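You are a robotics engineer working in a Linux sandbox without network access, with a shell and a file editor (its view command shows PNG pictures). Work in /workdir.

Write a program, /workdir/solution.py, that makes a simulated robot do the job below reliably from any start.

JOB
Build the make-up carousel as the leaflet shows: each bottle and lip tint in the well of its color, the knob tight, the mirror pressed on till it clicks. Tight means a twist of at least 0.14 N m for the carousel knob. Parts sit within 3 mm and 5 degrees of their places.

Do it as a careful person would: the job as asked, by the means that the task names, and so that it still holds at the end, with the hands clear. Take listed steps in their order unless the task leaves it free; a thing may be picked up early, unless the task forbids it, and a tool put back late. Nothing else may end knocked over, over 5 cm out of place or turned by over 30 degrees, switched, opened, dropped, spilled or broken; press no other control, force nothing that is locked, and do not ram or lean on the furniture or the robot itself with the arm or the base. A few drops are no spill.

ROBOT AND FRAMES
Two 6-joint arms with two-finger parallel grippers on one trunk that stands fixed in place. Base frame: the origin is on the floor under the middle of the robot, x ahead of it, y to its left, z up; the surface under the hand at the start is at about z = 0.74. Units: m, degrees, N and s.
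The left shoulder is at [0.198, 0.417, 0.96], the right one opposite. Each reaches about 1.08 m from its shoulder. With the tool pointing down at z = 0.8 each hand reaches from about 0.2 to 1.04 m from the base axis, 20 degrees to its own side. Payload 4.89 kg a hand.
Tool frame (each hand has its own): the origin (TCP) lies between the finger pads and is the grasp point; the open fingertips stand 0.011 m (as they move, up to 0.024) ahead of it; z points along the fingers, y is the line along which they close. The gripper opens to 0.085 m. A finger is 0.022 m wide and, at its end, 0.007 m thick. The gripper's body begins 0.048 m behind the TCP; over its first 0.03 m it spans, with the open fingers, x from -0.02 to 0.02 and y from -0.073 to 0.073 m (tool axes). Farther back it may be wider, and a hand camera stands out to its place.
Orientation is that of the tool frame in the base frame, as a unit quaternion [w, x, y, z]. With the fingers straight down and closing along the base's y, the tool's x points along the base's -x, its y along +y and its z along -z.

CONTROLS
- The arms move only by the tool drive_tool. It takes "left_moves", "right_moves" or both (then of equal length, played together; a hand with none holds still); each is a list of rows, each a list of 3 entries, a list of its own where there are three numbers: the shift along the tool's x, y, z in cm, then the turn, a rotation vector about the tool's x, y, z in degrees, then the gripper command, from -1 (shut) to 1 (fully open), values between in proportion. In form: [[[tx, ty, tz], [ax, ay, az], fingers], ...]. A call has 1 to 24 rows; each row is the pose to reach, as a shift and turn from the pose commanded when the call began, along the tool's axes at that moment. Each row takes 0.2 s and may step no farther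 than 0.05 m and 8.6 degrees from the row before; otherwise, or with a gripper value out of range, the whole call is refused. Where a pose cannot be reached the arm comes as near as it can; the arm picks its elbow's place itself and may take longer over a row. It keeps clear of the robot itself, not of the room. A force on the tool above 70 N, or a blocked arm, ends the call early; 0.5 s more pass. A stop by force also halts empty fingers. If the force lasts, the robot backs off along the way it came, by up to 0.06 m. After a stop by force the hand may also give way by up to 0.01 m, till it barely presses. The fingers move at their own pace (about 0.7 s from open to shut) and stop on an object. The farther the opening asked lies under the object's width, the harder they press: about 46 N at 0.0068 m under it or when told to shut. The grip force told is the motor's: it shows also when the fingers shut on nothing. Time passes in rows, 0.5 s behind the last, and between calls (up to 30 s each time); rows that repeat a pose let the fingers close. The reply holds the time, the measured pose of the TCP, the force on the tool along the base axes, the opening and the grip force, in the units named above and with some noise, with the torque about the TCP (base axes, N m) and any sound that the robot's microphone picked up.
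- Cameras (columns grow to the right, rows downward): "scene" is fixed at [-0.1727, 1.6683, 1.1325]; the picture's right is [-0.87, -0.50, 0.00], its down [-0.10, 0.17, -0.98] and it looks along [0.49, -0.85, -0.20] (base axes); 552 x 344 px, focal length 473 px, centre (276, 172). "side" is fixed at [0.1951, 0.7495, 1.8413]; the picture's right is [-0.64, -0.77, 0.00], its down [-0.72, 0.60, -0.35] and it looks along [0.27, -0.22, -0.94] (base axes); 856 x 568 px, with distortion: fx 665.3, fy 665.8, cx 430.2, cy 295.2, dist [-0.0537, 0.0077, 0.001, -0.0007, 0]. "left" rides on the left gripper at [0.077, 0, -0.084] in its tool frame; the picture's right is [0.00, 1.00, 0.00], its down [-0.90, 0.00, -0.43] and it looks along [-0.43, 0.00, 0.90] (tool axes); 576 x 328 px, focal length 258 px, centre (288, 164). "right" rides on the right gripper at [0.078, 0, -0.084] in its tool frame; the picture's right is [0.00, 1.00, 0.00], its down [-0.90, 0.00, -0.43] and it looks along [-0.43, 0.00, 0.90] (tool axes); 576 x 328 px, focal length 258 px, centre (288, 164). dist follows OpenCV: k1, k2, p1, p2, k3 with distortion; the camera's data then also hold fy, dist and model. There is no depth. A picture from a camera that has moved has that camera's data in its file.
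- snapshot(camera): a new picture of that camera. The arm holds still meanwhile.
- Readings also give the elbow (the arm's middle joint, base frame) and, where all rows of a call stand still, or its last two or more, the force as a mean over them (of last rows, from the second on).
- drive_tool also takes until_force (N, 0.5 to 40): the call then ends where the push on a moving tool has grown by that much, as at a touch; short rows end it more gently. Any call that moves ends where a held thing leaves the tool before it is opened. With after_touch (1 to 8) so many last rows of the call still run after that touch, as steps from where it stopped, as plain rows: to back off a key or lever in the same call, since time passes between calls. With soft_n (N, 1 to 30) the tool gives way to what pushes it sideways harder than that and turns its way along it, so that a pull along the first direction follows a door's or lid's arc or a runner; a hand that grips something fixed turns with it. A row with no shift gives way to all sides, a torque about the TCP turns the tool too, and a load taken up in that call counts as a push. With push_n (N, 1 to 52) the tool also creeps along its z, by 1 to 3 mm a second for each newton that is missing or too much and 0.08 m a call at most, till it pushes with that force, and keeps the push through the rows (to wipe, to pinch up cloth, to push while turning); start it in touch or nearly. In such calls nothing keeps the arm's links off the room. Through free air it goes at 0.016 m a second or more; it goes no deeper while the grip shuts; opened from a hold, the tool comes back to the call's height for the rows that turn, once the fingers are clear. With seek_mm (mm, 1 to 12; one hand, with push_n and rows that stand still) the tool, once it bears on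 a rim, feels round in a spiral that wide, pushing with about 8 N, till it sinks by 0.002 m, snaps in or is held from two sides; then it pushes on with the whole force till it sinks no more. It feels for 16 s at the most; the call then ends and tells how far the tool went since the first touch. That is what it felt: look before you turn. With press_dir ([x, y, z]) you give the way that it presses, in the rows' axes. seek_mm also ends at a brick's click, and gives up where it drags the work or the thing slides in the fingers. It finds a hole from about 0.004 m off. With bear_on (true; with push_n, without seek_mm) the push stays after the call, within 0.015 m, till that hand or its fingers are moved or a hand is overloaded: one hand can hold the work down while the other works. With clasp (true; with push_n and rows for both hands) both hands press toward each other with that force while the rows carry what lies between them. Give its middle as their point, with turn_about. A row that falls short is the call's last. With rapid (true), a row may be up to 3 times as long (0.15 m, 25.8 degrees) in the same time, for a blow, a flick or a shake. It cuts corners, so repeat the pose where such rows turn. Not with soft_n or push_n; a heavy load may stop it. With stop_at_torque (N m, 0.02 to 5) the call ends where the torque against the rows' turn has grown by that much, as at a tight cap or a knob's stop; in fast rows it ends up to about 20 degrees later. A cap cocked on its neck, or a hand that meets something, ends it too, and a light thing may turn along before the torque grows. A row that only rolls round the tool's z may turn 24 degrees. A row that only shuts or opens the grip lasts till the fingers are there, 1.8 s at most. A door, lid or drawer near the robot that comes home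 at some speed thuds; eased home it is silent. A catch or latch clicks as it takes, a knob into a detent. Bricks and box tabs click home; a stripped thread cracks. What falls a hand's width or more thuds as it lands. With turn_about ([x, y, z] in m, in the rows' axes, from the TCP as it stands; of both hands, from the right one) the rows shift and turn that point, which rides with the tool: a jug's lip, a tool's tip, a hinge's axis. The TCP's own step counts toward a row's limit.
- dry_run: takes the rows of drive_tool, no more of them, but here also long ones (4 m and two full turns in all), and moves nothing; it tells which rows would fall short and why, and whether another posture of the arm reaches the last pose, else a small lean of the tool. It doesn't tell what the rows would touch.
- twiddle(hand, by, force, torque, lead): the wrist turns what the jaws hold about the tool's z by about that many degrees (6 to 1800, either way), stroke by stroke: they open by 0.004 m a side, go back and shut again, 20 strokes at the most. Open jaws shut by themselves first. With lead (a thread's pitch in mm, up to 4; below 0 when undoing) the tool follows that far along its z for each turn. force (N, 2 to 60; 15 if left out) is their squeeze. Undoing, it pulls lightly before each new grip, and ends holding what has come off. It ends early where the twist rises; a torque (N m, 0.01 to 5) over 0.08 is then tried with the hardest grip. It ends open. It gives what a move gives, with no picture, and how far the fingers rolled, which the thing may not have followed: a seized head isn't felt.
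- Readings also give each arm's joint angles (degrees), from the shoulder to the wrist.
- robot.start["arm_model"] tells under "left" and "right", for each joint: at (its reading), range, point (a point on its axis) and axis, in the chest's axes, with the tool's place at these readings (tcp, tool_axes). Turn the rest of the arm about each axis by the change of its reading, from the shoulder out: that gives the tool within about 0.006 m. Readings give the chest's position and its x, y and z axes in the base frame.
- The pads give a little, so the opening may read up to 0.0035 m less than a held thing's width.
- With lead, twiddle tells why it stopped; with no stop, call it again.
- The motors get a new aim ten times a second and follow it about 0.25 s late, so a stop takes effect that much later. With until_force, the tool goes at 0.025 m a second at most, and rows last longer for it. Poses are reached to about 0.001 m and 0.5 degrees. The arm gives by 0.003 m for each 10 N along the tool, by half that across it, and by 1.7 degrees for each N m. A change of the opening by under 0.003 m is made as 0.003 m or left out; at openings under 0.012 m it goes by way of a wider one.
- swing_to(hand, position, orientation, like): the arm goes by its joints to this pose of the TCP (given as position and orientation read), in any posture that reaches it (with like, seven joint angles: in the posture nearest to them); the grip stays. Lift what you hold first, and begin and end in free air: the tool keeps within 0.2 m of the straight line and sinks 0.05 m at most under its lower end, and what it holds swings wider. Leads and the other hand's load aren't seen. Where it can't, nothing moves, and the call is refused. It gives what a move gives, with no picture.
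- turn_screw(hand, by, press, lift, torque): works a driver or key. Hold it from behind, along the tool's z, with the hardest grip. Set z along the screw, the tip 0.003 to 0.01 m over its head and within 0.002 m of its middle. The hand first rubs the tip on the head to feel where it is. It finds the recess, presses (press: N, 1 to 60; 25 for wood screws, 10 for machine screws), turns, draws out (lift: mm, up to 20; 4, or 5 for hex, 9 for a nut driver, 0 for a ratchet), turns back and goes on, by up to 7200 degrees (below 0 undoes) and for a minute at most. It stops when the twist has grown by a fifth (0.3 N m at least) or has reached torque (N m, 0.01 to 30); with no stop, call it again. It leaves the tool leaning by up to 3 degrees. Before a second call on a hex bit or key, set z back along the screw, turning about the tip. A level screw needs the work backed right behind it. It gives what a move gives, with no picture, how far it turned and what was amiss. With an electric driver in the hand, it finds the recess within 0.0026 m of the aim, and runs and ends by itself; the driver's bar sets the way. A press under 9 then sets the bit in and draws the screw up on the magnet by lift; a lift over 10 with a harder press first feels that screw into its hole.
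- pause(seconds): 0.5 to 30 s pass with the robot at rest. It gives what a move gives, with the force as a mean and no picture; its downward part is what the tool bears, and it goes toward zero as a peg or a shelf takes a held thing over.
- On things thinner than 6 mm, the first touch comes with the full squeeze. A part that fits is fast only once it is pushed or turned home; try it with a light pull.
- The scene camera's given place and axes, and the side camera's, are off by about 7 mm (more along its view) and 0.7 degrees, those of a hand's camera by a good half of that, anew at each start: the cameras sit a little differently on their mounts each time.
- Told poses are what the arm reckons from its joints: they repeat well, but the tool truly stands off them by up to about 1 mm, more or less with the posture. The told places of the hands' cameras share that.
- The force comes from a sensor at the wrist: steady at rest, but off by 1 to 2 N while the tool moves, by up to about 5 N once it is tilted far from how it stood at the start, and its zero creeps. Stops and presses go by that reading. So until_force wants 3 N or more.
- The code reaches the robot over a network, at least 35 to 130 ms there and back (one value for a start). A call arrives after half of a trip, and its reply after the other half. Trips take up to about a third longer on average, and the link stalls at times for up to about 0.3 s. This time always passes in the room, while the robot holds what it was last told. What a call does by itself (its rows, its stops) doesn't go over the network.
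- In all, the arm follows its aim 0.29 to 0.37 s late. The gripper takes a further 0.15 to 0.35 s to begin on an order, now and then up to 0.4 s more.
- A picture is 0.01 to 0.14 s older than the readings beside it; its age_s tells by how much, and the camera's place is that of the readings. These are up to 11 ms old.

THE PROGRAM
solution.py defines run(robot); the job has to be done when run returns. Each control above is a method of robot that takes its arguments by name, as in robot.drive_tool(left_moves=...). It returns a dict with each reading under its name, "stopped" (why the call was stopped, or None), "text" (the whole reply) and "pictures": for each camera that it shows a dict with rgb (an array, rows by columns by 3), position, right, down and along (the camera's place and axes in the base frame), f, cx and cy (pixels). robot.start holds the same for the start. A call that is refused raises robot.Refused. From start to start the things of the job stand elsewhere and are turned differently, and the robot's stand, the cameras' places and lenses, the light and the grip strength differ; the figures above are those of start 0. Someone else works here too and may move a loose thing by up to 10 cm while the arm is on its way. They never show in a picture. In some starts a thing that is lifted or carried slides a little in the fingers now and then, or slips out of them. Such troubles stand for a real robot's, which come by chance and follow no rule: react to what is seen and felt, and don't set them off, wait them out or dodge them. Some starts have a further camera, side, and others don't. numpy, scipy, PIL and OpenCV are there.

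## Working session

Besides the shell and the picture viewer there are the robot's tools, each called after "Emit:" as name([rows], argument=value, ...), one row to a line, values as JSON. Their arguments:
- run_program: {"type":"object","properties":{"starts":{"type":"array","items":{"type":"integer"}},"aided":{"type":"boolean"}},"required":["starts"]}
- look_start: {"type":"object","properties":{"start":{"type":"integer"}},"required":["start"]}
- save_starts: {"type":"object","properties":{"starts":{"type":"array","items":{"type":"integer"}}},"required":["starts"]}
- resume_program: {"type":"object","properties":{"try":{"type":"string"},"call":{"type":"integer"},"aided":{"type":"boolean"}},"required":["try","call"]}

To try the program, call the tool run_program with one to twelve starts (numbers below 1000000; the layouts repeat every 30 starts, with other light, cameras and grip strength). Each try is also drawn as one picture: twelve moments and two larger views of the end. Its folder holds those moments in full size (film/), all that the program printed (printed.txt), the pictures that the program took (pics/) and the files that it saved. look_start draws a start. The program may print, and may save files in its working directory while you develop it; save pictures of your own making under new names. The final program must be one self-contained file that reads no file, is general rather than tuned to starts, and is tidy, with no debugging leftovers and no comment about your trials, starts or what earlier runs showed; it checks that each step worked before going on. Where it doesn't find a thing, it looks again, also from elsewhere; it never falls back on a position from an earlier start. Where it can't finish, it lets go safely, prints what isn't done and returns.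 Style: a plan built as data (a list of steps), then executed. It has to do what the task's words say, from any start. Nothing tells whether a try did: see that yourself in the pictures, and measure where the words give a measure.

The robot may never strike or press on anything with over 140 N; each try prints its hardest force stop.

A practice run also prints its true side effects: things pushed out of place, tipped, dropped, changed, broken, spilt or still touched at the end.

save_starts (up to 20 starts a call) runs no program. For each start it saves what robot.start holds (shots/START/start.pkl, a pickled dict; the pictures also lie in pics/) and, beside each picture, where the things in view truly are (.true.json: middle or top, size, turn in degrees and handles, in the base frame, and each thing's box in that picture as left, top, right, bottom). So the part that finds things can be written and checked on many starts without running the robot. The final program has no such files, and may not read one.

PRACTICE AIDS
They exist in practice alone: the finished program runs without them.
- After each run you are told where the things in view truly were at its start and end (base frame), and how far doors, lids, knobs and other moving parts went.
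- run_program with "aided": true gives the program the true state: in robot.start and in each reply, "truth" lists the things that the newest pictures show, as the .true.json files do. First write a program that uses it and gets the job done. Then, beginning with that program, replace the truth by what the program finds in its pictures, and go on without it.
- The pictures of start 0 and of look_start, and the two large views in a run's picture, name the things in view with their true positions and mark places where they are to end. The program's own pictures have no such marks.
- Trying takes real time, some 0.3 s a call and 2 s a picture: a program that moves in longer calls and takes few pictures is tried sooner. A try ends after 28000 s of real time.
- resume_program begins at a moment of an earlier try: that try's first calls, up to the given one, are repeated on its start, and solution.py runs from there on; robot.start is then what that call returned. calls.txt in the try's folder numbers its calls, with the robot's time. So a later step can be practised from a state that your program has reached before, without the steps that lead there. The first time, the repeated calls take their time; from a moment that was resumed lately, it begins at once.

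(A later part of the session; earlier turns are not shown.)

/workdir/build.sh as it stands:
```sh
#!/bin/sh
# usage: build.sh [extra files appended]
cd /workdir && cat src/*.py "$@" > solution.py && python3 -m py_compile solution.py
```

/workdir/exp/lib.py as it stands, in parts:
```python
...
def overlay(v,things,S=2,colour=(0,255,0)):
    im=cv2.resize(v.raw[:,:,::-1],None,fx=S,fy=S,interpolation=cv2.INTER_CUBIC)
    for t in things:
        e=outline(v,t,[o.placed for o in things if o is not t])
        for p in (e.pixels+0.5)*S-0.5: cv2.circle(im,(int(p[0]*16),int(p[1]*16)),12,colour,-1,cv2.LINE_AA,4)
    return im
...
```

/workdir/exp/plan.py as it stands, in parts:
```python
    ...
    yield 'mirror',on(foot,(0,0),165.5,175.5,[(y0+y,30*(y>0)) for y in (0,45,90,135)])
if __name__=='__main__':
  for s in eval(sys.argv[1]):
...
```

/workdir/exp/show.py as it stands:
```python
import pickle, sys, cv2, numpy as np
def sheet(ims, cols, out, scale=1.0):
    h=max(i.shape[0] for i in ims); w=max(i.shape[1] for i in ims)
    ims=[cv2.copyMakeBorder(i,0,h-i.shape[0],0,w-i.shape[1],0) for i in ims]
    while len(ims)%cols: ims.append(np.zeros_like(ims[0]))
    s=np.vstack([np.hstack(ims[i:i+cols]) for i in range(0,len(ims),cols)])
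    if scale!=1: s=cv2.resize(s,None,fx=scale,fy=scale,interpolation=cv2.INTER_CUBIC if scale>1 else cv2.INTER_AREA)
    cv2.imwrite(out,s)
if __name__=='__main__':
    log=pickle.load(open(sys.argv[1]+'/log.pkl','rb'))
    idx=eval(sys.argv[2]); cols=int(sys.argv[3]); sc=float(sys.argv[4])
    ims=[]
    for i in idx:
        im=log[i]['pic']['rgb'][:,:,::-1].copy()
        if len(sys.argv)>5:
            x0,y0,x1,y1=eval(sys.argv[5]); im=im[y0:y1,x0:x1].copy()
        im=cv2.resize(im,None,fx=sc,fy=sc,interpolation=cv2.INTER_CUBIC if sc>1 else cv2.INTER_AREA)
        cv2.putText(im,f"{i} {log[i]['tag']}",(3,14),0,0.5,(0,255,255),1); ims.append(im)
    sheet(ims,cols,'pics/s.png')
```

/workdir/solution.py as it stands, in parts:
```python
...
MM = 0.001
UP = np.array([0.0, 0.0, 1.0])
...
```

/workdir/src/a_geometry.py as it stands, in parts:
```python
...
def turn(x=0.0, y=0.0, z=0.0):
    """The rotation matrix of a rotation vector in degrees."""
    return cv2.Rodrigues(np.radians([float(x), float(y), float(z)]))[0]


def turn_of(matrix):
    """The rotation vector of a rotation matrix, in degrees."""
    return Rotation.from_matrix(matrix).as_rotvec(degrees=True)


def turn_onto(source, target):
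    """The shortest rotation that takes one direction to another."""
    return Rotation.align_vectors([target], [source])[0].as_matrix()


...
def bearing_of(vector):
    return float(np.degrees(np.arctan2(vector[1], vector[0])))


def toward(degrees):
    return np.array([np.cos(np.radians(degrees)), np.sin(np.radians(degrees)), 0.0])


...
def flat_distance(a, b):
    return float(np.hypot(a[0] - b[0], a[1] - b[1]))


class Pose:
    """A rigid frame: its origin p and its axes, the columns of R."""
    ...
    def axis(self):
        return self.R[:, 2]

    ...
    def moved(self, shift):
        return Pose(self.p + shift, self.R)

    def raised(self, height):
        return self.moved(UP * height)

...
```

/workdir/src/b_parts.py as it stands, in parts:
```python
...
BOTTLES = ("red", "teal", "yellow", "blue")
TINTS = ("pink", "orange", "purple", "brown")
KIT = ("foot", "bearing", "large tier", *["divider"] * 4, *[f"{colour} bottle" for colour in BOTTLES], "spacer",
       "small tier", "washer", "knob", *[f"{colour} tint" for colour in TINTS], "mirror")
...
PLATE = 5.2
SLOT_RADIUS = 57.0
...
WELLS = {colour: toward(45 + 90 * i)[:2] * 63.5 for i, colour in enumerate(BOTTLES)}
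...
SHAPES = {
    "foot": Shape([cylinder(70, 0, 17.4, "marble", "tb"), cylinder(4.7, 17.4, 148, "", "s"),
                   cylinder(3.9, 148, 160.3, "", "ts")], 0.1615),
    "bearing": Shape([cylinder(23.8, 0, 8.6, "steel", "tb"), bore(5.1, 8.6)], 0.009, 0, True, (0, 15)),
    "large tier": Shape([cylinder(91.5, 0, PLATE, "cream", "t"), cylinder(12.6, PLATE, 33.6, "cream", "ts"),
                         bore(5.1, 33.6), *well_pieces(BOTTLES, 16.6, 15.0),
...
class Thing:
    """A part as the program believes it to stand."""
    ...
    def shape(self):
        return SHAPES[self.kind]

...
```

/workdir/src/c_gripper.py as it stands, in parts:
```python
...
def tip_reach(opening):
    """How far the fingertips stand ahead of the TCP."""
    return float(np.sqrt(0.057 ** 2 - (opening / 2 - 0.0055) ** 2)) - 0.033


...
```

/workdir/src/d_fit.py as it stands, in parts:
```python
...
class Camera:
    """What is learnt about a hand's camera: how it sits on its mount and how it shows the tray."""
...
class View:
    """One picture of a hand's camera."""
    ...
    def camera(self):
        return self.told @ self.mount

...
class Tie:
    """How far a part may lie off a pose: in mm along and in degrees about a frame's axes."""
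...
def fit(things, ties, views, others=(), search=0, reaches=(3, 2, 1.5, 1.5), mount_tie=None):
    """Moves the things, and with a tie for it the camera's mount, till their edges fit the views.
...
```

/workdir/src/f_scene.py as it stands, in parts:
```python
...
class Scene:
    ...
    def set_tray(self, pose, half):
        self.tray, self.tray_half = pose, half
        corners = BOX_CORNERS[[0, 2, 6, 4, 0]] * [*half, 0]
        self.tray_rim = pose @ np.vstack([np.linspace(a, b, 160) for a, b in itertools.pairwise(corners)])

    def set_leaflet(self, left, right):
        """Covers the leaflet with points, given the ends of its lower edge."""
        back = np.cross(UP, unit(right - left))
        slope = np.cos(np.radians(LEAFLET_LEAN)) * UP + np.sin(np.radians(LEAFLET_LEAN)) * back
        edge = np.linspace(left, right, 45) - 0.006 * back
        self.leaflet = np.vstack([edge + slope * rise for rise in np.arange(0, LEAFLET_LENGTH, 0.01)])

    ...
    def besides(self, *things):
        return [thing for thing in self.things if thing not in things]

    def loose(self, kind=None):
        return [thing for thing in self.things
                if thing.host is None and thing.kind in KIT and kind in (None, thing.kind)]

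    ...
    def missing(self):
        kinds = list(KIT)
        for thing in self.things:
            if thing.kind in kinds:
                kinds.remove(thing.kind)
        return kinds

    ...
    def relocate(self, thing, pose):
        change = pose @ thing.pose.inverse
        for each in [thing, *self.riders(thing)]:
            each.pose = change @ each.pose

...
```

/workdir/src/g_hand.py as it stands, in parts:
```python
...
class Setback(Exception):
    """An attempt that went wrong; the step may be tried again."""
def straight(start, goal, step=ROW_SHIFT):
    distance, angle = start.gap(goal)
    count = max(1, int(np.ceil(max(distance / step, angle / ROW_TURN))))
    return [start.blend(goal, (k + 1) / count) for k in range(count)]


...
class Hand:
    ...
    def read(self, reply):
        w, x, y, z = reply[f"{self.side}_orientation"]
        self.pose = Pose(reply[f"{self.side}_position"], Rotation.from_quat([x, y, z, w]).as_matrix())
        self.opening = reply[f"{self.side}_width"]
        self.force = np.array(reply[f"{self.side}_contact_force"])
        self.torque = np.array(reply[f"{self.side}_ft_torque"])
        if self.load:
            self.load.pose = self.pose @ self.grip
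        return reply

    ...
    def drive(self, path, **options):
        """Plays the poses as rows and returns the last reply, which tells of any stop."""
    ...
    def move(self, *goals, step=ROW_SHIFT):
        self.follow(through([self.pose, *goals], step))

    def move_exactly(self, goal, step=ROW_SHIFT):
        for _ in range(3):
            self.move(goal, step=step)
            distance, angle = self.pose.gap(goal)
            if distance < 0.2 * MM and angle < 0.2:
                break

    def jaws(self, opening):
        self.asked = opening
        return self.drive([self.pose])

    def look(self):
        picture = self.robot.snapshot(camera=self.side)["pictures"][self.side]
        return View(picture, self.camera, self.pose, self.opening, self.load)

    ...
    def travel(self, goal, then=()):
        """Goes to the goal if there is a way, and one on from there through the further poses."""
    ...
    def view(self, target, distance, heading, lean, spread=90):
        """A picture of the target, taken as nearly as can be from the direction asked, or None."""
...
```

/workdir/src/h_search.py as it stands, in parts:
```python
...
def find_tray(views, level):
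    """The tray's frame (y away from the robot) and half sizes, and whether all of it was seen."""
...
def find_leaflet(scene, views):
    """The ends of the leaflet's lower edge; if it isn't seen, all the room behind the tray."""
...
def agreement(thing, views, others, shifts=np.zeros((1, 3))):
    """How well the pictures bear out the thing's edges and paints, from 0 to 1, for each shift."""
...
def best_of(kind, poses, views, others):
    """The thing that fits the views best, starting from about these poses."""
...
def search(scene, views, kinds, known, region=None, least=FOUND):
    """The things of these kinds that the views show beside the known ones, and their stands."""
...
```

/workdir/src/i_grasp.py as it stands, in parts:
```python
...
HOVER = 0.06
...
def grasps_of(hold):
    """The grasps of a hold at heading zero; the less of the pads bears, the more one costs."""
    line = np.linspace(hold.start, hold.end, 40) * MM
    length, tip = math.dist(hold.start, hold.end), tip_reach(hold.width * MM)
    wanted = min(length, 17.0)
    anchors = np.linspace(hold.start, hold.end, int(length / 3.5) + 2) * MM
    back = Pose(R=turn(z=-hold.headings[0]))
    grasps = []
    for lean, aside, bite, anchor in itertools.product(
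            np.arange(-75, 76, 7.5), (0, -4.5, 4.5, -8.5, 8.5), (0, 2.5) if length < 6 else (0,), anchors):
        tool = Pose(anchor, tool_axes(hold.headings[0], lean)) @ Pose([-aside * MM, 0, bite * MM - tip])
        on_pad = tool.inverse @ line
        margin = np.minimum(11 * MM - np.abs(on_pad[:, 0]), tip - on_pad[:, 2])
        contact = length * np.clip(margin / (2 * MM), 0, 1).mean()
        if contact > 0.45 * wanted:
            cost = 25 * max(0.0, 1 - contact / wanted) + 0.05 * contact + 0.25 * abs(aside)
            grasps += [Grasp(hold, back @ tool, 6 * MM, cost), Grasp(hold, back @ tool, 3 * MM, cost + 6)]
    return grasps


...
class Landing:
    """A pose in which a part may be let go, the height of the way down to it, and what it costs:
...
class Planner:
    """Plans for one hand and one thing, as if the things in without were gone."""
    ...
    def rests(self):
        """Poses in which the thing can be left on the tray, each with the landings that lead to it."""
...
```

```bash
cd /workdir && python3 - <<'E'
p='src/i_grasp.py'; s=open(p).read()
s=s.replace('''    for lean, aside, bite, anchor in itertools.product(
            np.arange(-75, 76, 7.5), (0, -4.5, 4.5, -8.5, 8.5), (0, 2.5) if length < 6 else (0,), anchors):
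''','''    slants = [(lean, bite) for lean in np.arange(-135, 136, 7.5)
              for bite in ((0, 1.2, 2.5) if length < 6 else (0,) if abs(lean) < 55 else (0, 5))]
    for (lean, bite), aside, anchor in itertools.product(slants, (0, -4.5, 4.5, -8.5, 8.5), anchors):
''')
open(p,'w').write(s)
E
cat > src/j_look.py <<'E'
# ---------------------------------------------------------------------------
# Looking over the table
# ---------------------------------------------------------------------------

LARGE_PARTS = ["foot", "large tier", "small tier"]
FIXTURES = ["cup"] * 4 + ["peg"]
SEEN = 0.4

# Places ahead of the robot at which to look for the tray.
TABLE_LOOKS = [(0.55, 0.45), (0.55, 0.0), (0.5, 0.8), (0.55, -0.3), (0.85, 0.3)]
# Looks at the tray: where, in shares of its half sizes, from how far, and the tool's lean.
TRAY_LOOKS = ([(x, -0.12, 0.35, -20) for x in (0.82, 0.27, -0.27, -0.82)]
              + [(x, -0.38, 0.33, 0) for x in (-0.55, 0.0, 0.55, 1.0)])
BORDER_LOOKS = ([(x, 0.8, 0.3, -20) for x in (1.1, 0.55, 0.0, -0.55, -1.1)]
                + [(x, -1.0, 0.3, -25) for x in (-1.1, -0.55, 0.0, 0.55, 1.1)])
# Looks at one place: the change of heading, the tool's lean and the distance.
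CALIBRATION_LOOKS = [(0, -20, 0.32), (0, 25, 0.19), (70, 15, 0.2), (0, -20, 0.19), (-70, 15, 0.2), (-100, -10, 0.24)]
CLOSE_LOOKS = [(65, 10, 0.19), (0, -20, 0.19), (-65, 10, 0.19)]
AREA_LOOKS = [(70, -5, 0.3), (0, -20, 0.3), (-70, -5, 0.3)]


class Lookout:
    """Keeps the scene true to what the hands' cameras show."""

    def __init__(self, scene, hands):
        self.scene, self.hands = scene, hands
        self.last_seen = {}

    def looks_at(self, hand, target, looks):
        outward = bearing_of(target - hand.arm.base)
        views = [hand.view(target, distance, outward + side, lean) for side, lean, distance in looks]
        return [view for view in views if view]

    def looks_over_tray(self, hand, looks):
        tray, half = self.scene.tray, self.scene.tray_half
        views = [hand.view(tray @ np.array([x * half[0], y * half[1], 0.0]), distance, bearing_of(tray.R[:, 1]), lean)
                 for x, y, distance, lean in looks]
        return [view for view in views if view]

    def lay_out(self, views):
        """Puts the tray and the leaflet into the scene and tells whether the whole tray was seen."""
        found = find_tray(views, self.scene.level)
        if found:
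            self.scene.set_tray(*found[:2])
            self.scene.set_leaflet(*find_leaflet(self.scene, views))
        return bool(found) and found[2]

    def survey(self):
        scene, hand, wide = self.scene, self.hands[0], []
        for x, y in TABLE_LOOKS:
            wide += filter(None, [hand.view(np.array([x, y, scene.level]), 0.56, 0, -20)])
            if len(wide) > 1 and self.lay_out(wide):
                break
            if len(wide) == 2 and scene.tray_half.any():
                wide += self.looks_over_tray(hand, [(0.5, 0, 0.56, -20), (-0.5, 0, 0.56, -20)])
                if self.lay_out(wide):
                    break
        if not scene.tray_half.any():
            raise Setback("the tray is nowhere to be seen")
        views = self.looks_over_tray(hand, TRAY_LOOKS)
        scene.things = search(scene, views, LARGE_PARTS, [], least=0.2)
        if not scene.things:
            raise Setback("neither the foot nor a tier is on the tray")
        self.fit_mount(scene.things, views, search=8)
        views += self.calibration_views(hand)
        self.fit_mount(scene.things, views, search=14)
        self.lay_out(wide + views)
        for kinds in (["divider"] * 4, None, FIXTURES):
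            scene.things += search(scene, views, kinds or scene.missing(), scene.things)
        self.fit_mount([thing for thing in scene.loose() if not thing.shape.shiny], views)
        hand.camera.calibrated = True
        if scene.missing():
            self.sweep(hand, BORDER_LOOKS, views)

    def calibration_views(self, hand):
        large = [thing for thing in self.scene.things if thing.kind in LARGE_PARTS]
        target = min(large, key=lambda thing: abs(flat_distance(thing.pose.p, hand.arm.base) - 0.6))
        return self.looks_at(hand, target.pose.p + UP * 0.012, CALIBRATION_LOOKS)

    def fit_mount(self, things, views, search=0):
        """Fits the things and the way the camera sits on the hand together."""
        ties = [Tie(thing.pose, (8, 8, 1), (0.1, 0.1, 8)) for thing in things]
        fit(things, ties, views, self.scene.besides(*things), search, mount_tie=Tie(Pose(), [4] * 3, [0.5] * 3))

    def calibrate(self, hand):
        if not hand.camera.calibrated:
            views = self.calibration_views(hand)
            poses = [(thing, thing.pose) for thing in self.scene.things]
            self.fit_mount([thing for thing in self.scene.things if thing.kind in LARGE_PARTS], views, search=14)
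            self.fit_mount([thing for thing in self.scene.things if thing.kind in KIT and not thing.shape.shiny], views)
            for thing, pose in poses:
                thing.pose = pose
            hand.camera.calibrated = True

    def sweep(self, hand, looks, earlier=()):
        views = [*earlier, *self.looks_over_tray(hand, looks)]
        self.scene.things += search(self.scene, views, self.scene.missing(), self.scene.things)

    def nearest_hand(self, point):
        """The hand that sees best there; one with a calibrated camera if it is near enough."""
        return min(self.hands, key=lambda hand: max(flat_distance(point, hand.arm.base), 0.6)
                   + 0.45 * (not hand.camera.calibrated))

    def lose(self, thing, place=None):
        self.scene.things.remove(thing)
        self.last_seen[thing.kind] = thing.middle if place is None else place

    def find(self, kind):
        """Looks for a missing part: where it was last seen, then over the tray, then all round it."""
        scene = self.scene
        if kind in self.last_seen:
            place = np.append(self.last_seen.pop(kind)[:2], scene.level)
            hand = self.nearest_hand(place)
            self.calibrate(hand)
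            views = self.looks_at(hand, place, AREA_LOOKS)
            scene.things += search(scene, views, scene.missing(), scene.things, (place, (0.15, 0.15)))
        for looks in (TRAY_LOOKS, BORDER_LOOKS):
            if not scene.loose(kind):
                self.sweep(self.hands[0], looks)
        if not scene.loose(kind):
            raise Setback(f"the {kind} is nowhere to be seen")

    def inspect(self, hand, thing):
        """Finds out from close by just how a thing lies."""
        views = self.looks_at(hand, thing.middle, CLOSE_LOOKS)
        others = self.scene.besides(thing)
        best = best_of(thing.kind, [thing.pose], views, others)
        if best.score < SURE:
            rivals = search(self.scene, views, [thing.kind], others, (thing.middle, (0.03, 0.03)), SEEN)
            best = max([best, *rivals[:1]], key=by_score)
        self.accept(thing, best)

    def confirm(self, thing, views):
        """Corrects a resting thing's place by fresh views."""
        self.accept(thing, best_of(thing.kind, [thing.pose], views, self.scene.besides(thing)))

    def accept(self, thing, seen):
        if seen.score < SEEN:
            self.lose(thing)
            raise Setback(f"the {thing.kind} is no longer where it was")
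        thing.pose, thing.score = seen.pose, seen.score

    def follow_host(self, host, views, load):
        """Corrects the place of a part of the carousel, and with it of all that rides on it."""
        others = self.scene.besides(host, load)
        seen = Thing(host.kind, host.pose)
        fit([seen], [Tie(host.pose, (2, 2, 0.3), (0.05, 0.05, 10))], views, others, search=6)
        seen.score = agreement(seen, views, others)[0]
        self.scene.relocate(host, seen.pose)
        return seen.score

    def follow_load(self, hand, view):
        """Corrects the load's place in the fingers, across the line of sight."""
        load = hand.load
        sight = Pose(load.middle, turn_onto(UP, load.middle - view.camera.p))
        tie = Tie(load.pose, (2, 2, 0.1), (0.2, 0.2, 0.2), sight)
        fit([load], [tie], [view], self.scene.besides(load), search=6)
        hand.grip = hand.pose.inverse @ load.pose
        return agreement(load, [view], self.scene.besides(load))[0]


E
cat > src/k_work.py <<'E'
# ---------------------------------------------------------------------------
# Taking parts and putting them in their places
# ---------------------------------------------------------------------------

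TOUCH = 5.0
CREEP = 1 * MM
LOOK_HEIGHT = 0.03
SEATED = 1.5 * MM
ATTEMPTS = 8


@dataclass(frozen=True)
class Step:
    """A part and its seat, in millimetres and degrees in the frame of its host.

    entry: the height at which its underside first meets the host.
    yaw: its turn, if that matters; like: the part that it is to be turned like.
    finish: what is done once it touches. spare: how far above its seat it is let go.
    """
    kind: str
    host: str
    height: float
    entry: float
    at: tuple = (0.0, 0.0)
    yaw: float = None
    like: str = None
    finish: str = "slide"
    spare: float = 0.0

    def seat(self, scene):
        host = scene.one(self.host).pose
        axes = scene.one(self.like).pose.R if self.like else host.R @ turn(z=self.yaw or 0.0)
        return Pose(host @ (np.append(self.at, self.height) * MM), axes)

    @property
    def depth(self):
        return (self.entry - self.height) * MM

    def landings(self, scene):
        seat, rise = self.seat(scene).raised(self.spare * MM), self.depth + LOOK_HEIGHT
        if self.like and SHAPES[self.kind].symmetry == 180:
            return [Landing(seat @ Pose(R=turn(z=yaw)), rise, 40.0 * (yaw > 0)) for yaw in range(0, 180, 45)]
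        return [Landing(seat, rise, spin_cost=40.0 * bool(self.like))]

    def suits(self, grasp):
        """A part to be screwed on has to be held on the tool's axis."""
        return self.finish != "screw" or (grasp.tool.tilt > 179 and np.hypot(*grasp.tool.p[:2]) < 0.1 * MM)


class Builder:
    def __init__(self, robot):
        self.robot, self.scene = robot, Scene()
        self.hands = left, right = [Hand(robot, side, self.scene) for side in ("left", "right")]
        left.partner, right.partner = right, left
        self.lookout = Lookout(self.scene, self.hands)

    def direct(self, step, thing, pose=None, without=()):
        """The best transfer straight to the seat, sparing the second hand where the first does well."""
        options = []
        for hand in self.hands:
            if not options or options[0].cost > 50:
                planner = Planner(hand, thing, without)
                options += filter(None, [planner.transfer(step.landings(self.scene), step.suits, pose)])
        return min(options, key=lambda option: option.cost + 15 * (not option.hand.camera.calibrated), default=None)

    def detour(self, thing, will_do):
        """A transfer to a free spot on the tray from which the job can go on."""
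        for hand in self.hands:
            planner = Planner(hand, thing)
            for rest, landings in planner.rests():
                transfer = planner.transfer(landings)
                if transfer and will_do(rest):
                    return transfer
        return None

    def plan(self, step, thing):
        """The thing to move next and how, and whether that brings the step's part to its seat."""
        transfer = self.direct(step, thing)
        if transfer:
            return thing, transfer, True
        transfer = self.detour(thing, lambda rest: self.direct(step, thing, rest))
        if transfer:
            return thing, transfer, False
        raise Setback(f"there is no way to take the {thing.kind}")

    def attempt(self, step):
        scene, lookout = self.scene, self.lookout
        if not scene.loose(step.kind):
            lookout.find(step.kind)
        thing = min(scene.loose(step.kind), key=lambda each: flat_distance(each.pose.p, self.hands[0].arm.base))
        if thing.pose.tilt > 2 or thing.kind in ("bearing", "knob"):
            hand = lookout.nearest_hand(thing.middle)
            lookout.calibrate(hand)
            lookout.inspect(hand, thing)
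        thing, transfer, final = self.plan(step, thing)
        lookout.calibrate(transfer.hand)
        self.take(thing, transfer)
        if final:
            self.insert(step, transfer)
        else:
            self.set_down(transfer)
        return final

    def take(self, thing, transfer):
        hand, grasp = transfer.hand, transfer.grasp
        thing.pose, hand.asked = transfer.source, grasp.opening
        tool = thing.pose @ grasp.tool
        if not hand.travel(tool.raised(HOVER), then=[tool]):
            raise Setback(f"no way to the {thing.kind}")
        views = [hand.look()]
        self.lookout.confirm(thing, views)
        tool = thing.pose @ grasp.tool
        hand.move(tool.raised(HOVER))
        if hand.lower(tool.raised(2 * MM), TOUCH + 2) > 2 * MM:
            raise Setback(f"something is in the way of the {thing.kind}")
        views.append(hand.look())
        self.lookout.confirm(thing, views)
        hand.move_exactly(thing.pose @ grasp.tool)
        grip = hand.pose.inverse @ thing.pose
        hand.jaws(0.0)
        if abs(hand.opening + 1.5 * MM - grasp.width) > 3 * MM:
            raise Setback(f"the fingers have missed the {thing.kind}")
        hand.load, hand.grip = thing, grip
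        hand.move(hand.pose.raised(0.025), step=0.01)
        self.lookout.follow_load(hand, hand.look())

    def let_go(self, transfer, rise):
        hand = transfer.hand
        hand.load = None
        hand.jaws(transfer.grasp.opening)
        hand.move(hand.pose.raised(rise), step=0.02)

    def set_down(self, transfer):
        hand = transfer.hand
        tool = transfer.goal @ hand.grip.inverse
        if not hand.travel(tool.raised(0.03), then=[tool]):
            raise Setback(f"no way to set the {hand.load.kind} down")
        hand.lower(tool.raised(4 * MM), TOUCH)
        hand.lower(tool.raised(-3 * MM), 3.0, CREEP)
        thing = hand.load
        self.let_go(transfer, HOVER)
        if thing.pose.tilt < 45:
            spot = np.append(thing.pose.p[:2], self.scene.level)
            thing.pose = Pose(spot, turn_onto(thing.pose.axis, UP) @ thing.pose.R)

    def insert(self, step, transfer):
        hand, scene, lookout = transfer.hand, self.scene, self.lookout
        thing, host = hand.load, scene.one(step.host)
        spin = step.seat(scene).inverse @ transfer.goal.raised(-step.spare * MM)

        def tool_at(height):
            return (step.seat(scene) @ spin).raised(height) @ hand.grip.inverse

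        if not hand.travel(tool_at(step.depth + LOOK_HEIGHT), then=[tool_at(0.0)]):
            raise Setback(f"no way to the {host.kind}")
        views = []
        for height in (LOOK_HEIGHT, 4 * MM):
            hand.move_exactly(tool_at(step.depth + height), 0.015)
            views.append(hand.look())
            lookout.follow_load(hand, views[-1])
            lookout.follow_host(host, views, thing)
        hand.move_exactly(tool_at(step.depth + 3 * MM))
        getattr(self, step.finish)(step, hand, tool_at)
        thing.host, thing.pose = host, step.seat(scene) @ spin
        self.let_go(transfer, step.depth + LOOK_HEIGHT)

    def slide(self, step, hand, tool_at):
        """Lowers the load to its seat, feeling for the way in where it catches."""
        goal = tool_at(step.spare * MM)
        for _ in range(4):
            left = hand.pose.p[2] - goal.p[2]
            if left > step.depth - 4 * MM:
                left = hand.lower(hand.pose.raised(step.depth - 6 * MM - left), TOUCH, CREEP) + step.depth - 6 * MM
            if 4 * MM < left < step.depth - 5 * MM:
                left = hand.lower(hand.pose.raised(3 * MM - left), TOUCH + 2) + 3 * MM
            if left < 4.5 * MM:
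                over = 0.0 if step.spare else 2 * MM
                left = hand.lower(hand.pose.raised(-over - left), 3.0, CREEP) - over
            if left < SEATED:
                return
            hand.feel_in(3.0, 8.0)
        raise Setback(f"the {step.kind} does not go home")

    def screw(self, step, hand, tool_at):
        hand.lower(tool_at(step.depth - 6 * MM), 3.0, CREEP)
        raise Setback("stop")

    def press(self, step, hand, tool_at):
        hand.lower(tool_at(0.0), TOUCH, CREEP)
        raise Setback("stop")

    def perform(self, step):
        for _ in range(ATTEMPTS):
            if self.attempt(step):
                return


E
cat > src/l_plan.py <<'E'
# ---------------------------------------------------------------------------
# The job, in the leaflet's order
# ---------------------------------------------------------------------------

POST_TOP = 160.5

PLAN = [
    Step("bearing", "foot", 17.5, POST_TOP),
    Step("large tier", "foot", 26.5, POST_TOP),
    *[Step("divider", "large tier", PLATE, 16.5, toward(yaw)[:2] * SLOT_RADIUS, yaw) for yaw in (0, 90, 180, 270)],
    *[Step(f"{colour} bottle", "large tier", PLATE, 15.0, WELLS[colour]) for colour in BOTTLES],
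    Step("spacer", "foot", 60.5, POST_TOP),
    Step("small tier", "foot", 106.5, POST_TOP, like="large tier"),
    Step("washer", "foot", 144.5, POST_TOP, spare=4.0),
    Step("knob", "foot", 146.0, POST_TOP, finish="screw"),
    *[Step(f"{colour} tint", "small tier", PLATE, 16.0, WELLS[colour]) for colour in TINTS],
    Step("mirror", "knob", 19.5, 29.3, like="small tier", finish="press"),
]


def run(robot):
    builder = Builder(robot)
    builder.lookout.survey()
    for step in PLAN:
        builder.perform(step)
E
python3 - <<'E'
p='/workdir/src/g_hand.py'; s=open(p).read()
s=s.replace('''    def jaws(self''','''    def lower(self, goal, force, step=5 * MM):
        """Goes down to the goal until something pushes back, and tells how far above it the hand is."""
        self.drive(straight(self.pose, goal, step), until_force=force)
        return self.pose.p[2] - goal.p[2]

    def feel_in(self, width, force):
        """Presses straight down and feels round for a hole, that many millimetres wide."""
        return self.drive([self.pose] * 2, push_n=force, seek_mm=width, press_dir=(-self.pose.R[2]).tolist())

    def jaws(self''')
open(p,'w').write(s)
E
cat > exp/dev.py <<'E'


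# ======================= dev harness (not part of the solution) =======================
import pickle, json, os, time, traceback, glob
DEV = json.load(open('/workdir/dev.json'))
LOGF = None
def say(*a):
    print(*a, file=LOGF, flush=True)
def mm(v, n=1): return np.round(np.asarray(v, float) * 1000, n).tolist()
class Spy:
    def __init__(s, robot, n=0):
        s.r, s.n, s.start, s.Refused, s.truth, s.t = robot, n, robot.start, robot.Refused, None, 0
    def __getattr__(s, name):
        f = getattr(s.r, name)
        def g(**k):
            s.n += 1
            rep = f(**k)
            s.t = rep.get('time_s', s.t)
            if rep.get('truth'): s.truth = rep['truth']
            opts = {a: b for a, b in k.items() if 'moves' not in a and a != 'press_dir'}
            side = 'right' if 'right_moves' in k or k.get('hand') == 'right' else 'left'
            if name not in ('snapshot', 'dry_run') and (opts or rep.get('stopped')):
                txt = [l for l in rep['text'].split('\n') if not l.startswith(('left_', 'right_', 'chest', 'time_s', 'truth'))]
                say('    #%d %s %s z=%.1f F=%s w=%.1f | %s' % (s.n, name[:5], opts, rep[side + '_position'][2] * 1e3, rep[side + '_contact_force'], rep[side + '_width'] * 1e3, ' '.join(txt)[:DEV.get('text', 160)]))
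            return rep
        return g
def plain(P): return None if P is None else (P.p, P.R)
def state_of(b):
    T = b.scene.things; ix = lambda t: T.index(t) if t in T else None
    return dict(things=[(t.kind, plain(t.pose), t.score, ix(t.host)) for t in T], tray=(plain(b.scene.tray), b.scene.tray_half), leaflet=b.scene.leaflet,
                hands=[(plain(h.camera.mount), h.camera.tray_colour, h.camera.calibrated, h.asked, ix(h.load), plain(h.grip), plain(h.pose), h.opening) for h in b.hands], seen=b.lookout.last_seen)
def restore(b, S):
    sc = b.scene; sc.things = [Thing(k, Pose(*p), s) for k, p, s, h in S['things']]
    for t, (k, p, s, h) in zip(sc.things, S['things']): t.host = None if h is None else sc.things[h]
    sc.set_tray(Pose(*S['tray'][0]), S['tray'][1]); sc.leaflet = S['leaflet']; b.lookout.last_seen = S['seen']
    for h, (m, c, cal, asked, load, grip, pose, w) in zip(b.hands, S['hands']):
        h.camera.mount, h.camera.tray_colour, h.camera.calibrated, h.asked = Pose(*m), c, cal, asked
        h.load, h.grip = None if load is None else sc.things[load], grip and Pose(*grip)
def traced(cls, name, after):
    f = getattr(cls, name)
    def g(self, *a, **k):
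        fin = after(self, *a, **k)
        try: r = f(self, *a, **k)
        except Setback as e: say('  !', name, e); raise
        fin(r); return r
    setattr(cls, name, g)
def delta(frame, a, b): return '%s %s' % (mm(frame.R.T @ (b.p - a.p), 2), np.round(frame.R.T @ turn_of(b.R @ a.R.T), 1).tolist())
def t_accept(self, thing, seen):
    say('  seen', thing.kind, '%.2f' % seen.score, delta(B.cur.pose, thing.pose, seen.pose), 't%.0f' % seen.pose.tilt); return lambda r: 0
def t_host(self, host, views, *a, **k):
    p = host.pose; return lambda r: say('  host', host.kind, np.round(r, 2), delta(B.cur.pose, p, host.pose))
def t_load(self, hand, *a, **k):
    g = hand.grip; return lambda r: say('  load', r if r is None else np.round(r, 2), delta(Pose(), g, hand.grip), 'w%.1f' % (hand.opening * 1e3))
def t_take(self, thing, tr):
    g = tr.grasp; B.cur = tr.hand
    say('  take #%d' % B.robot.n, thing.kind, tr.hand.side, 'c%.0f lean %.0f world %.0f/%.0f tip %s gap %.0f' % (tr.cost, -np.degrees(np.arctan2(g.tool.R[2, 0], -g.tool.R[2, 2])), 180 - (tr.source @ g.tool).tilt, 180 - (tr.goal @ g.tool).tilt, mm(g.tool @ (UP * tip_reach(g.width)), 0), g.gap * 1e3)); return lambda r: 0
def t_look(self):
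    def fin(v):
        B.cur = self; B.shots += 1
        pickle.dump(dict(state_of(B), side=self.side, call=B.robot.n), open('st/%03d.pkl' % B.shots, 'wb')); say('  pic', B.shots) if DEV.get('pics') else 0
    return fin
def checkpoint(b, i):
    b.hands[0].read(b.robot.pause(seconds=0.5))
    pickle.dump(dict(state_of(b), call=b.robot.n), open('cp%02d.pkl' % i, 'wb'))
    say('CP %d call %d t=%.0f cpu=%.0f pic=%d' % (i, b.robot.n, b.robot.t, time.process_time(), b.shots), PLAN[i].kind if i < len(PLAN) else '')
def t_perform(self, step):
    i = [k for k, s in enumerate(PLAN) if s is step][0]
    if i > DEV.get('until', 99): raise KeyboardInterrupt
    if i != DEV.get('step'): checkpoint(self, i)
    return lambda r: 0
_run, _init = run, Builder.__init__
def b_init(self, robot):
    global B
    _init(self, robot); B = self; self.cur, self.shots = self.hands[0], 0
    if DEV.get('resume'):
        S = pickle.load(open('/workdir/runs/%s/cp%02d.pkl' % (DEV['resume'], DEV['step']), 'rb')); restore(self, S); robot.n = S['call']
        self.lookout.survey = lambda: None
        perform, done = self.perform, PLAN[:DEV['step']]
        self.perform = lambda step: None if any(step is s for s in done) else perform(step)
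Builder.__init__ = b_init
for c, n, f in ((Lookout, 'accept', t_accept), (Lookout, 'follow_host', t_host), (Lookout, 'follow_load', t_load), (Builder, 'take', t_take), (Hand, 'look', t_look), (Builder, 'perform', t_perform)):
    traced(c, n, f)
def run(robot):
    global LOGF
    LOGF = open('log.txt', 'w'); os.makedirs('st', exist_ok=True)
    try: _run(Spy(robot))
    except KeyboardInterrupt: pass
    except Exception: say(traceback.format_exc()[-900:]); print('EXC', traceback.format_exc()[-200:])
    say('END t=%.0f cpu=%.0f' % (B.robot.t, time.process_time()))
E
echo '{"until": 2, "text": 260}' > dev.json && ./build.sh exp/dev.py
```

```text
(no output)
```

Emit:
run_program(starts=[1], aided=true)

```text
start 1: the program ran to its end; ended at 214 s after 102 calls; force stops 0; side effects: mc bearing is still touched; picture: runs/010_start1/film.png
truly, at the start (base frame, m): carousel foot middle [0.774, 0.16, 0.829], turned -135.0 degrees; turntable bearing middle [0.735, 0.388, 0.752], turned -163.0 degrees; large carousel tier middle [0.95, 0.315, 0.765], turned -135.0 degrees; carousel divider middle [0.509, -0.064, 0.773], turned -135.0 degrees; carousel divider middle [0.535, -0.089, 0.773], turned -135.0 degrees; carousel divider middle [0.56, -0.115, 0.773], turned -135.0 degrees; carousel divider middle [0.585, -0.14, 0.773], turned -135.0 degrees; red nail lacquer middle [0.675, 0.244, 0.779], turned 154.0 degrees; teal nail lacquer middle [0.887, 0.516, 0.779], turned 167.0 degrees; yellow nail lacquer middle [0.716, 0.283, 0.779], turned -133.0 degrees; blue nail lacquer middle [0.876, 0.439, 0.779], turned -135.0 degrees; carousel spacer middle [0.561, 0.006, 0.771], turned -160.0 degrees; small carousel tier middle [0.682,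 -0.003, 0.767], turned -135.0 degrees; pink lip tint middle [0.387, 0.017, 0.781], turned 138.0 degrees; orange lip tint middle [0.615, 0.273, 0.781], turned 146.0 degrees; purple lip tint middle [0.438, 0.074, 0.781], turned -111.0 degrees
truly, at the end (base frame, m): carousel foot middle [0.773, 0.157, 0.829], turned -132.0 degrees; turntable bearing middle [0.773, 0.158, 0.895], turned 169.0 degrees; large carousel tier middle [0.951, 0.315, 0.765], turned -135.0 degrees; carousel divider middle [0.509, -0.064, 0.773], turned -135.0 degrees; carousel divider middle [0.535, -0.089, 0.773], turned -135.0 degrees; carousel divider middle [0.56, -0.114, 0.773], turned -135.0 degrees; carousel divider middle [0.586, -0.14, 0.773], turned -135.0 degrees; red nail lacquer middle [0.676, 0.244, 0.779], turned 154.0 degrees; teal nail lacquer middle [0.887, 0.516, 0.779], turned 167.0 degrees; yellow nail lacquer middle [0.716, 0.283, 0.779], turned -133.0 degrees; blue nail lacquer middle [0.876, 0.439, 0.779], turned -135.0 degrees; carousel spacer middle [0.562, 0.006, 0.771], turned -160.0 degrees; small carousel tier middle [0.682, -0.003, 0.767], turned -135.0 degrees; pink lip tint middle [0.388, 0.017, 0.781], turned 138.0 degrees; orange lip tint middle [0.615, 0.273, 0.781], turned 146.0 degrees; purple lip tint middle [0.438, 0.074, 0.781], turned -110.0 degrees
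EXC )
    ~~~~~~~~~~~~~~~~~~~~~~~~~~^^^^^^^^^^^^^^^^^^^^^
  File "solution.py", line 1856, in slide
    raise Setback(f"the {step.kind} does not go home")
<run_path>.Setback: the bearing does not go home
```

```bash
cd /workdir && cut -c1-330 runs/010_start1/log.txt | head -40
```

```text
    #58 pause {'seconds': 0.5} z=897.8 F=[0.3, 0.6, -0.5] w=85.1 | 
CP 0 call 58 t=89 cpu=47 pic=18 bearing
  seen bearing 0.81 [0.31, -0.23, -0.21] [-0.0, -0.0, -0.0] t0
  take #68 bearing left c39 lean 38 world 38/38 tip [-6.0, 3.0, 8.0] gap 6
  seen bearing 0.77 [0.09, -0.3, 0.01] [-0.0, -0.0, 0.0] t0
    #73 drive {'until_force': 7.0} z=773.7 F=[2.2, 1.2, -0.5] w=59.2 | left joints allow a turn about the tool's z of: [180.0, -160.0]
  seen bearing 0.69 [0.11, 0.0, -0.58] [-0.0, -0.0, -0.0] t0
  load 0.77 [-0.32, 0.49, -0.19] [0.0, 0.1, -0.0] w48.0
  load 0.45 [0.55, 0.02, 0.37] [-0.0, 0.2, 0.0] w48.0
  host foot 0.83 [0.13, 0.24, -0.05] [-0.1, -0.0, -0.1]
  load 0.54 [-0.16, 0.2, -0.1] [-0.0, 0.2, 0.0] w48.0
  host foot 0.88 [-0.08, 0.03, 0.18] [0.1, -0.0, 0.2]
    #94 drive {'until_force': 5.0} z=926.7 F=[1.6, 1.0, -0.6] w=48.0 | left joints allow a turn about the tool's z of: [170.0, -180.0]
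    #95 drive {'until_force': 7.0} z=920.2 F=[2.1, 0.3, 1.0] w=48.0 | left joints allow a turn about the tool's z of: [170.0, -180.0] stopped in row 4 (left hand): the force on the tool changed by as much as was asked; the commanded pose now lies on the row's line, as far along as the tool got
    #96 drive {'push_n': 8.0, 'seek_mm': 3.0} z=919.3 F=[3.8, -1.5, 5.2] w=48.0 | left joints allow a turn about the tool's z of: [170.0, -180.0] the left tool went since the first touch: [-0.0006, -0.0003, -0.0009]
    #97 drive {'until_force': 7.0} z=919.2 F=[4.0, -1.1, 0.2] w=48.0 | left joints allow a turn about the tool's z of: [170.0, -180.0] stopped in row 3 (left hand): the force on the tool changed by as much as was asked; the commanded pose now lies on the row's line, as far along as the tool got
    #98 drive {'push_n': 8.0, 'seek_mm': 3.0} z=918.2 F=[0.6, 4.9, 5.3] w=48.0 | left joints allow a turn about the tool's z of: [170.0, -180.0] the left tool went since the first touch: [-0.0004, -0.0003, -0.001]
    #99 drive {'until_force': 7.0} z=918.0 F=[0.0, 3.9, 0.6] w=48.0 | left joints allow a turn about the tool's z of: [170.0, -180.0] stopped in row 3 (left hand): the force on the tool changed by as much as was asked; the commanded pose now lies on the row's line, as far along as the tool got
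    #100 drive {'push_n': 8.0, 'seek_mm': 3.0} z=916.8 F=[-1.8, 5.5, 6.2] w=48.0 | left joints allow a turn about the tool's z of: [170.0, -170.0] the left tool went since the first touch: [0.0002, -0.0002, -0.0009]
    #101 drive {'until_force': 7.0} z=915.4 F=[0.5, 3.2, -1.3] w=48.0 | left joints allow a turn about the tool's z of: [170.0, -170.0] stopped in row 3 (left hand): the force on the tool changed by as much as was asked; the commanded pose now lies on the row's line, as far along as the tool got
    #102 drive {'push_n': 8.0, 'seek_mm': 3.0} z=914.6 F=[-3.9, 1.5, 6.4] w=48.0 | left joints allow a turn about the tool's z of: [170.0, -180.0] the left tool went since the first touch: [-0.0003, -0.001, -0.0009]
  ! perform the bearing does not go home
Traceback (most recent call last):
  File "solution.py", line 1982, in run
    try: _run(Spy(robot))
         ~~~~^^^^^^^^^^^^
  File "solution.py", line 1896, in run
    builder.perform(step)
    ~~~~~~~~~~~~~~~^^^^^^
  File "solution.py", line 1939, in g
    try: r = f(self, *a, **k)
             ~^^^^^^^^^^^^^^^
  File "solution.py", line 1868, in perform
    if self.attempt(step):
       ~~~~~~~~~~~~^^^^^^
  File "solution.py", line 1773, in attempt
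    self.insert(step, transfer)
    ~~~~~~~~~~~^^^^^^^^^^^^^^^^
  File "solution.py", line 1837, in insert
    getattr(self, step.finish)(step, hand, tool_at)
```

```bash
cd /workdir && cat > exp/ov.py <<'E'
# usage: ov.py run "[pic numbers]" cols scale [crop x0,y0,x1,y1] [nodraw]
from lib import *
def load_state(run,n):
    S=pickle.load(open(f'/workdir/runs/{run}/st/{n:03d}.pkl','rb'))
    T=[Thing(k,Pose(*p),s) for k,p,s,h in S['things']]
    for t,x in zip(T,S['things']): t.host=None if x[3] is None else T[x[3]]
    m,c,cal,asked,load,grip,pose,w=S['hands'][S['side']=='right']
    fs=[f for f in sorted(glob.glob(f'/workdir/runs/{run}/pics/*.png')) if f.endswith(('left.png','right.png')) and '/000_' not in f]
    f=fs[n-1+len(fs)-len(glob.glob(f'/workdir/runs/{run}/st/*.pkl'))]
    pic=json.load(open(f[:-4]+'.json')); pic['rgb']=cv2.imread(f)[:,:,::-1].copy()
    v=View(pic,Camera(Pose(*m),c),Pose(*pose),w,None if load is None else T[load]); v.raw=pic['rgb']
    return v,T,S
if __name__=='__main__':
    run=glob.glob('/workdir/runs/'+sys.argv[1]+'*')[0].split('/')[-1]; sc=float(sys.argv[4]); ims=[]
    for n in eval(sys.argv[2]):
        v,T,S=load_state(run,n); v.raw=(255*(v.raw/255.)**0.8).astype(np.uint8)
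        im=overlay(v,[] if len(sys.argv)>6 else T,sc)
        if len(sys.argv)>5 and sys.argv[5]!='-':
            x0,y0,x1,y1=(np.array(eval(sys.argv[5]))*sc).astype(int); im=im[y0:y1,x0:x1].copy()
        cv2.putText(im,str(n),(3,14),0,0.5,(0,255,255),1); ims.append(im)
    sheet(ims,int(sys.argv[3]),'/workdir/pics/a.png')
E
cd exp && python3 ov.py 010 "[22,23,25,26]" 2 2.4 170,0,410,230; ls ../runs/010_start1/st | tail -2; ls ../runs/010_start1/film
```

```text
025.pkl
026.pkl
00_0s.png
01_12s.png
02_24s.png
03_37s.png
04_50s.png
05_89s.png
06_100s.png
07_116s.png
08_131s.png
09_158s.png
10_195s.png
11_214s.png
```

View /workdir/pics/a.png

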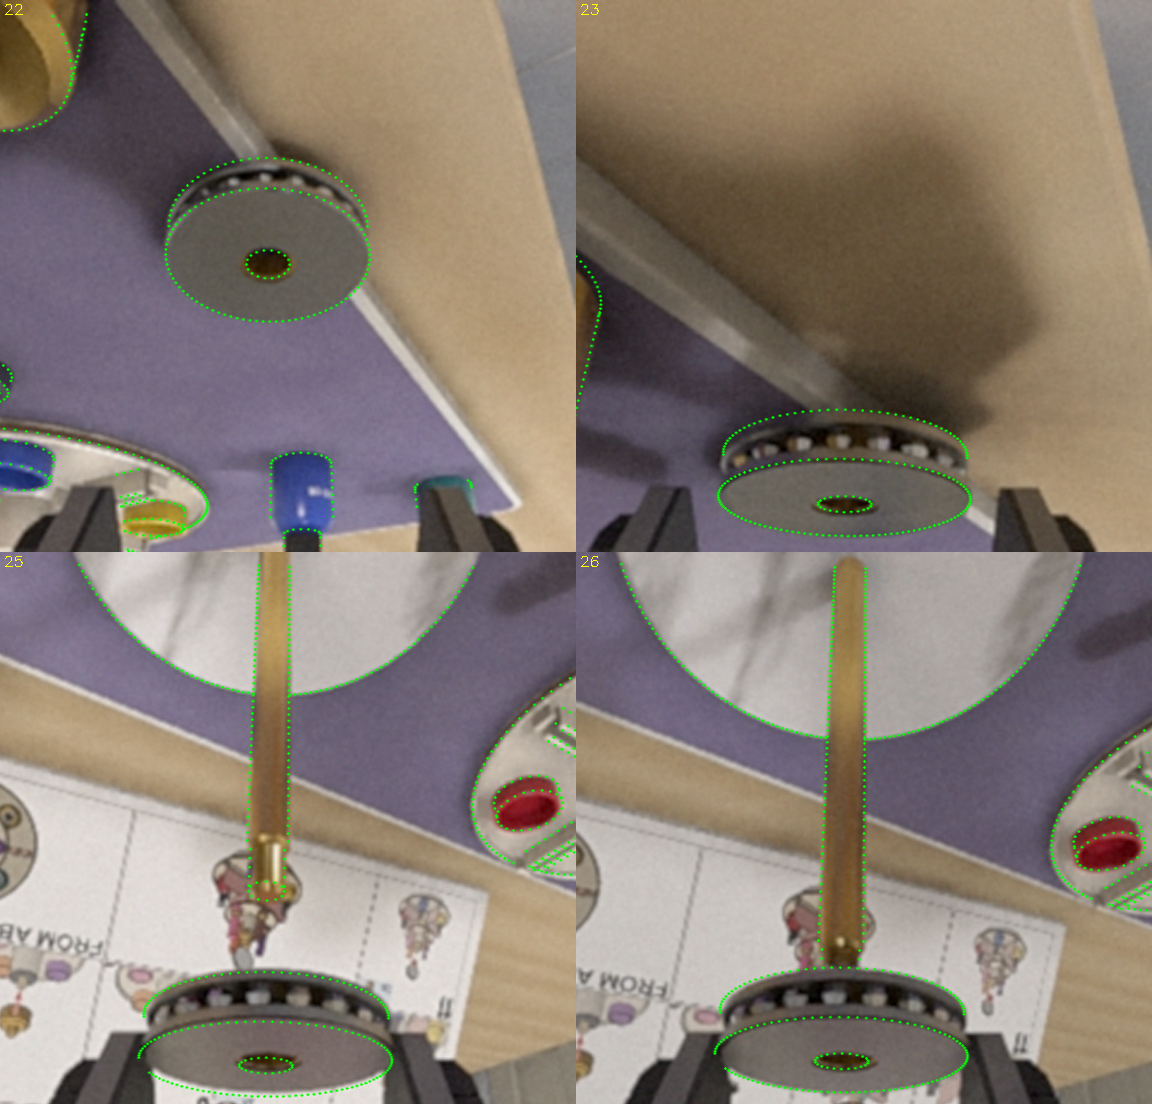

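```bash
cd /workdir && cat > exp/xbase.py <<'E'

def resumed(robot, run, pic):
    global LOGF
    LOGF = open('log.txt', 'w'); os.makedirs('st', exist_ok=True); DEV.pop('resume', None); DEV['text'] = 400
    b = Builder(Spy(robot)); S = pickle.load(open('/workdir/runs/%s/%s.pkl' % (run, pic), 'rb')); restore(b, S)
    for h in b.hands: h.read(robot.start)
    return b, b.hands[S.get('side') == 'right']
def st(h, tag=''):
    h.read(h.robot.r.pause(seconds=0.5)); say(tag, 'p', mm(h.pose.p), 'F', h.force.tolist(), 'T', h.torque.round(2).tolist())
E
sed -i "s/if not l.startswith(('left_', 'right_', 'chest', 'time_s', 'truth'))/if not l.startswith(('left_', 'right_', 'chest', 'time_s', 'truth')) and 'joints allow' not in l/; s/' '.join(txt)\[:DEV/' '.join(txt).replace('the force on the tool changed by as much as was asked; the commanded pose now lies on the row\\\\'s line, as far along as the tool got', 'TOUCH').replace(' (left hand)', '')[:DEV/" exp/dev.py
cat > exp/x.py <<'E'
def run(robot):
    b, h = resumed(robot, '010_start1', 'st/026')
    st(h, 'start')
    for k in range(14):
        h.drive([h.pose.raised(-0.001 - 0.0003 * max(0, h.force[2]))] * 2); st(h, k)
        if h.force[2] > 12: break
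    h.look()
E
./build.sh exp/dev.py exp/xbase.py exp/x.py; sed -n 90,97p runs/010_start1/calls.txt | cut -c1-150
```

```text
90 133.7 s snapshot
91 134.9 s drive_tool
92 136.0 s drive_tool
93 137.2 s drive_tool
94 139.7 s drive_tool
95 141.1 s drive_tool
96 158.5 s drive_tool
97 159.6 s drive_tool
```

Emit:
resume_program(try="010_start1", call=94, aided=true)

```text
start 1: the program ran to its end; ended at 165 s after 24 calls; force stops 0; side effects: mc bearing is still touched; picture: runs/011_start1/film.png
truly, at the start (base frame, m): carousel foot middle [0.774, 0.16, 0.829], turned -135.0 degrees; turntable bearing middle [0.735, 0.388, 0.752], turned -163.0 degrees; large carousel tier middle [0.95, 0.315, 0.765], turned -135.0 degrees; carousel divider middle [0.509, -0.064, 0.773], turned -135.0 degrees; carousel divider middle [0.535, -0.089, 0.773], turned -135.0 degrees; carousel divider middle [0.56, -0.115, 0.773], turned -135.0 degrees; carousel divider middle [0.585, -0.14, 0.773], turned -135.0 degrees; red nail lacquer middle [0.675, 0.244, 0.779], turned 154.0 degrees; teal nail lacquer middle [0.887, 0.516, 0.779], turned 167.0 degrees; yellow nail lacquer middle [0.716, 0.283, 0.779], turned -133.0 degrees; blue nail lacquer middle [0.876, 0.439, 0.779], turned -135.0 degrees; carousel spacer middle [0.561, 0.006, 0.771], turned -160.0 degrees; small carousel tier middle [0.682, -0.003, 0.767], turned -135.0 degrees; pink lip tint middle [0.387, 0.017, 0.781], turned 138.0 degrees; orange lip tint middle [0.615, 0.273, 0.781], turned 146.0 degrees; purple lip tint middle [0.438, 0.074, 0.781], turned -111.0 degrees
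truly, at the end (base frame, m): carousel foot middle [0.774, 0.16, 0.829], turned -135.0 degrees; turntable bearing middle [0.774, 0.16, 0.899], turned 168.0 degrees; large carousel tier middle [0.95, 0.315, 0.765], turned -135.0 degrees; carousel divider middle [0.509, -0.064, 0.773], turned -135.0 degrees; carousel divider middle [0.535, -0.089, 0.773], turned -135.0 degrees; carousel divider middle [0.56, -0.115, 0.773], turned -135.0 degrees; carousel divider middle [0.586, -0.14, 0.773], turned -135.0 degrees; red nail lacquer middle [0.675, 0.244, 0.779], turned 154.0 degrees; teal nail lacquer middle [0.887, 0.516, 0.779], turned 167.0 degrees; yellow nail lacquer middle [0.716, 0.283, 0.779], turned -133.0 degrees; blue nail lacquer middle [0.876, 0.439, 0.779], turned -135.0 degrees; carousel spacer middle [0.561, 0.006, 0.771], turned -160.0 degrees; small carousel tier middle [0.682, -0.003, 0.767], turned -135.0 degrees; pink lip tint middle [0.388, 0.017, 0.781], turned 138.0 degrees; orange lip tint middle [0.615, 0.273, 0.781], turned 146.0 degrees; purple lip tint middle [0.438, 0.074, 0.781], turned -111.0 degrees
```

```bash
cd /workdir && cut -c1-200 $(ls -d runs/* | tail -1)/log.txt | head -40
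```

```text
start p [767.7, 161.2, 926.8] F [1.6, 1.1, -0.7] T [-0.22, 0.24, -0.13]
0 p [767.8, 161.1, 925.6] F [1.6, 1.3, -0.7] T [-0.23, 0.23, -0.15]
1 p [767.6, 161.3, 924.8] F [1.4, 1.4, -0.6] T [-0.25, 0.2, -0.14]
2 p [767.8, 161.3, 923.6] F [1.9, 1.3, -0.4] T [-0.23, 0.29, -0.14]
3 p [767.7, 161.4, 922.4] F [1.2, 1.5, -0.2] T [-0.25, 0.2, -0.16]
4 p [767.7, 161.3, 922.4] F [1.7, 1.2, -0.2] T [-0.2, 0.25, -0.15]
5 p [768.0, 161.4, 921.4] F [1.6, 1.3, -0.1] T [-0.24, 0.26, -0.13]
6 p [767.6, 161.3, 920.5] F [0.5, 1.1, 1.2] T [-0.27, 0.25, -0.15]
7 p [766.9, 161.1, 920.3] F [0.1, 1.4, 3.5] T [-0.26, 0.25, -0.16]
8 p [766.9, 161.2, 920.3] F [1.2, 1.3, 6.1] T [-0.24, 0.18, -0.15]
9 p [766.9, 161.3, 920.2] F [0.5, 1.2, 11.2] T [-0.27, 0.21, -0.15]
10 p [766.8, 161.3, 920.2] F [0.2, 1.3, 18.4] T [-0.28, 0.13, -0.14]
```

```bash
cd /workdir && cat > exp/x.py <<'E'
def run(robot):
    b, h = resumed(robot, '010_start1', 'st/026')
    p0 = h.pose.p.copy()
    def rel(d):
        h.drive([h.pose.moved(np.array(d) * MM)] * 4); return '%s%s' % (mm(h.pose.p - p0), h.force.tolist())
    say(rel([0, 0, 0]))
    for ax in (np.array([1., 0, 0]), np.array([0, 1., 0])):
        for d, n in ((0.4, 6), (-0.4, 12), (0.4, 6)):
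            say(' '.join(rel(ax * d) for k in range(n)).replace(', ', ','))
    h.look()
E
./build.sh exp/dev.py exp/xbase.py exp/x.py
```

```text
(no output)
```

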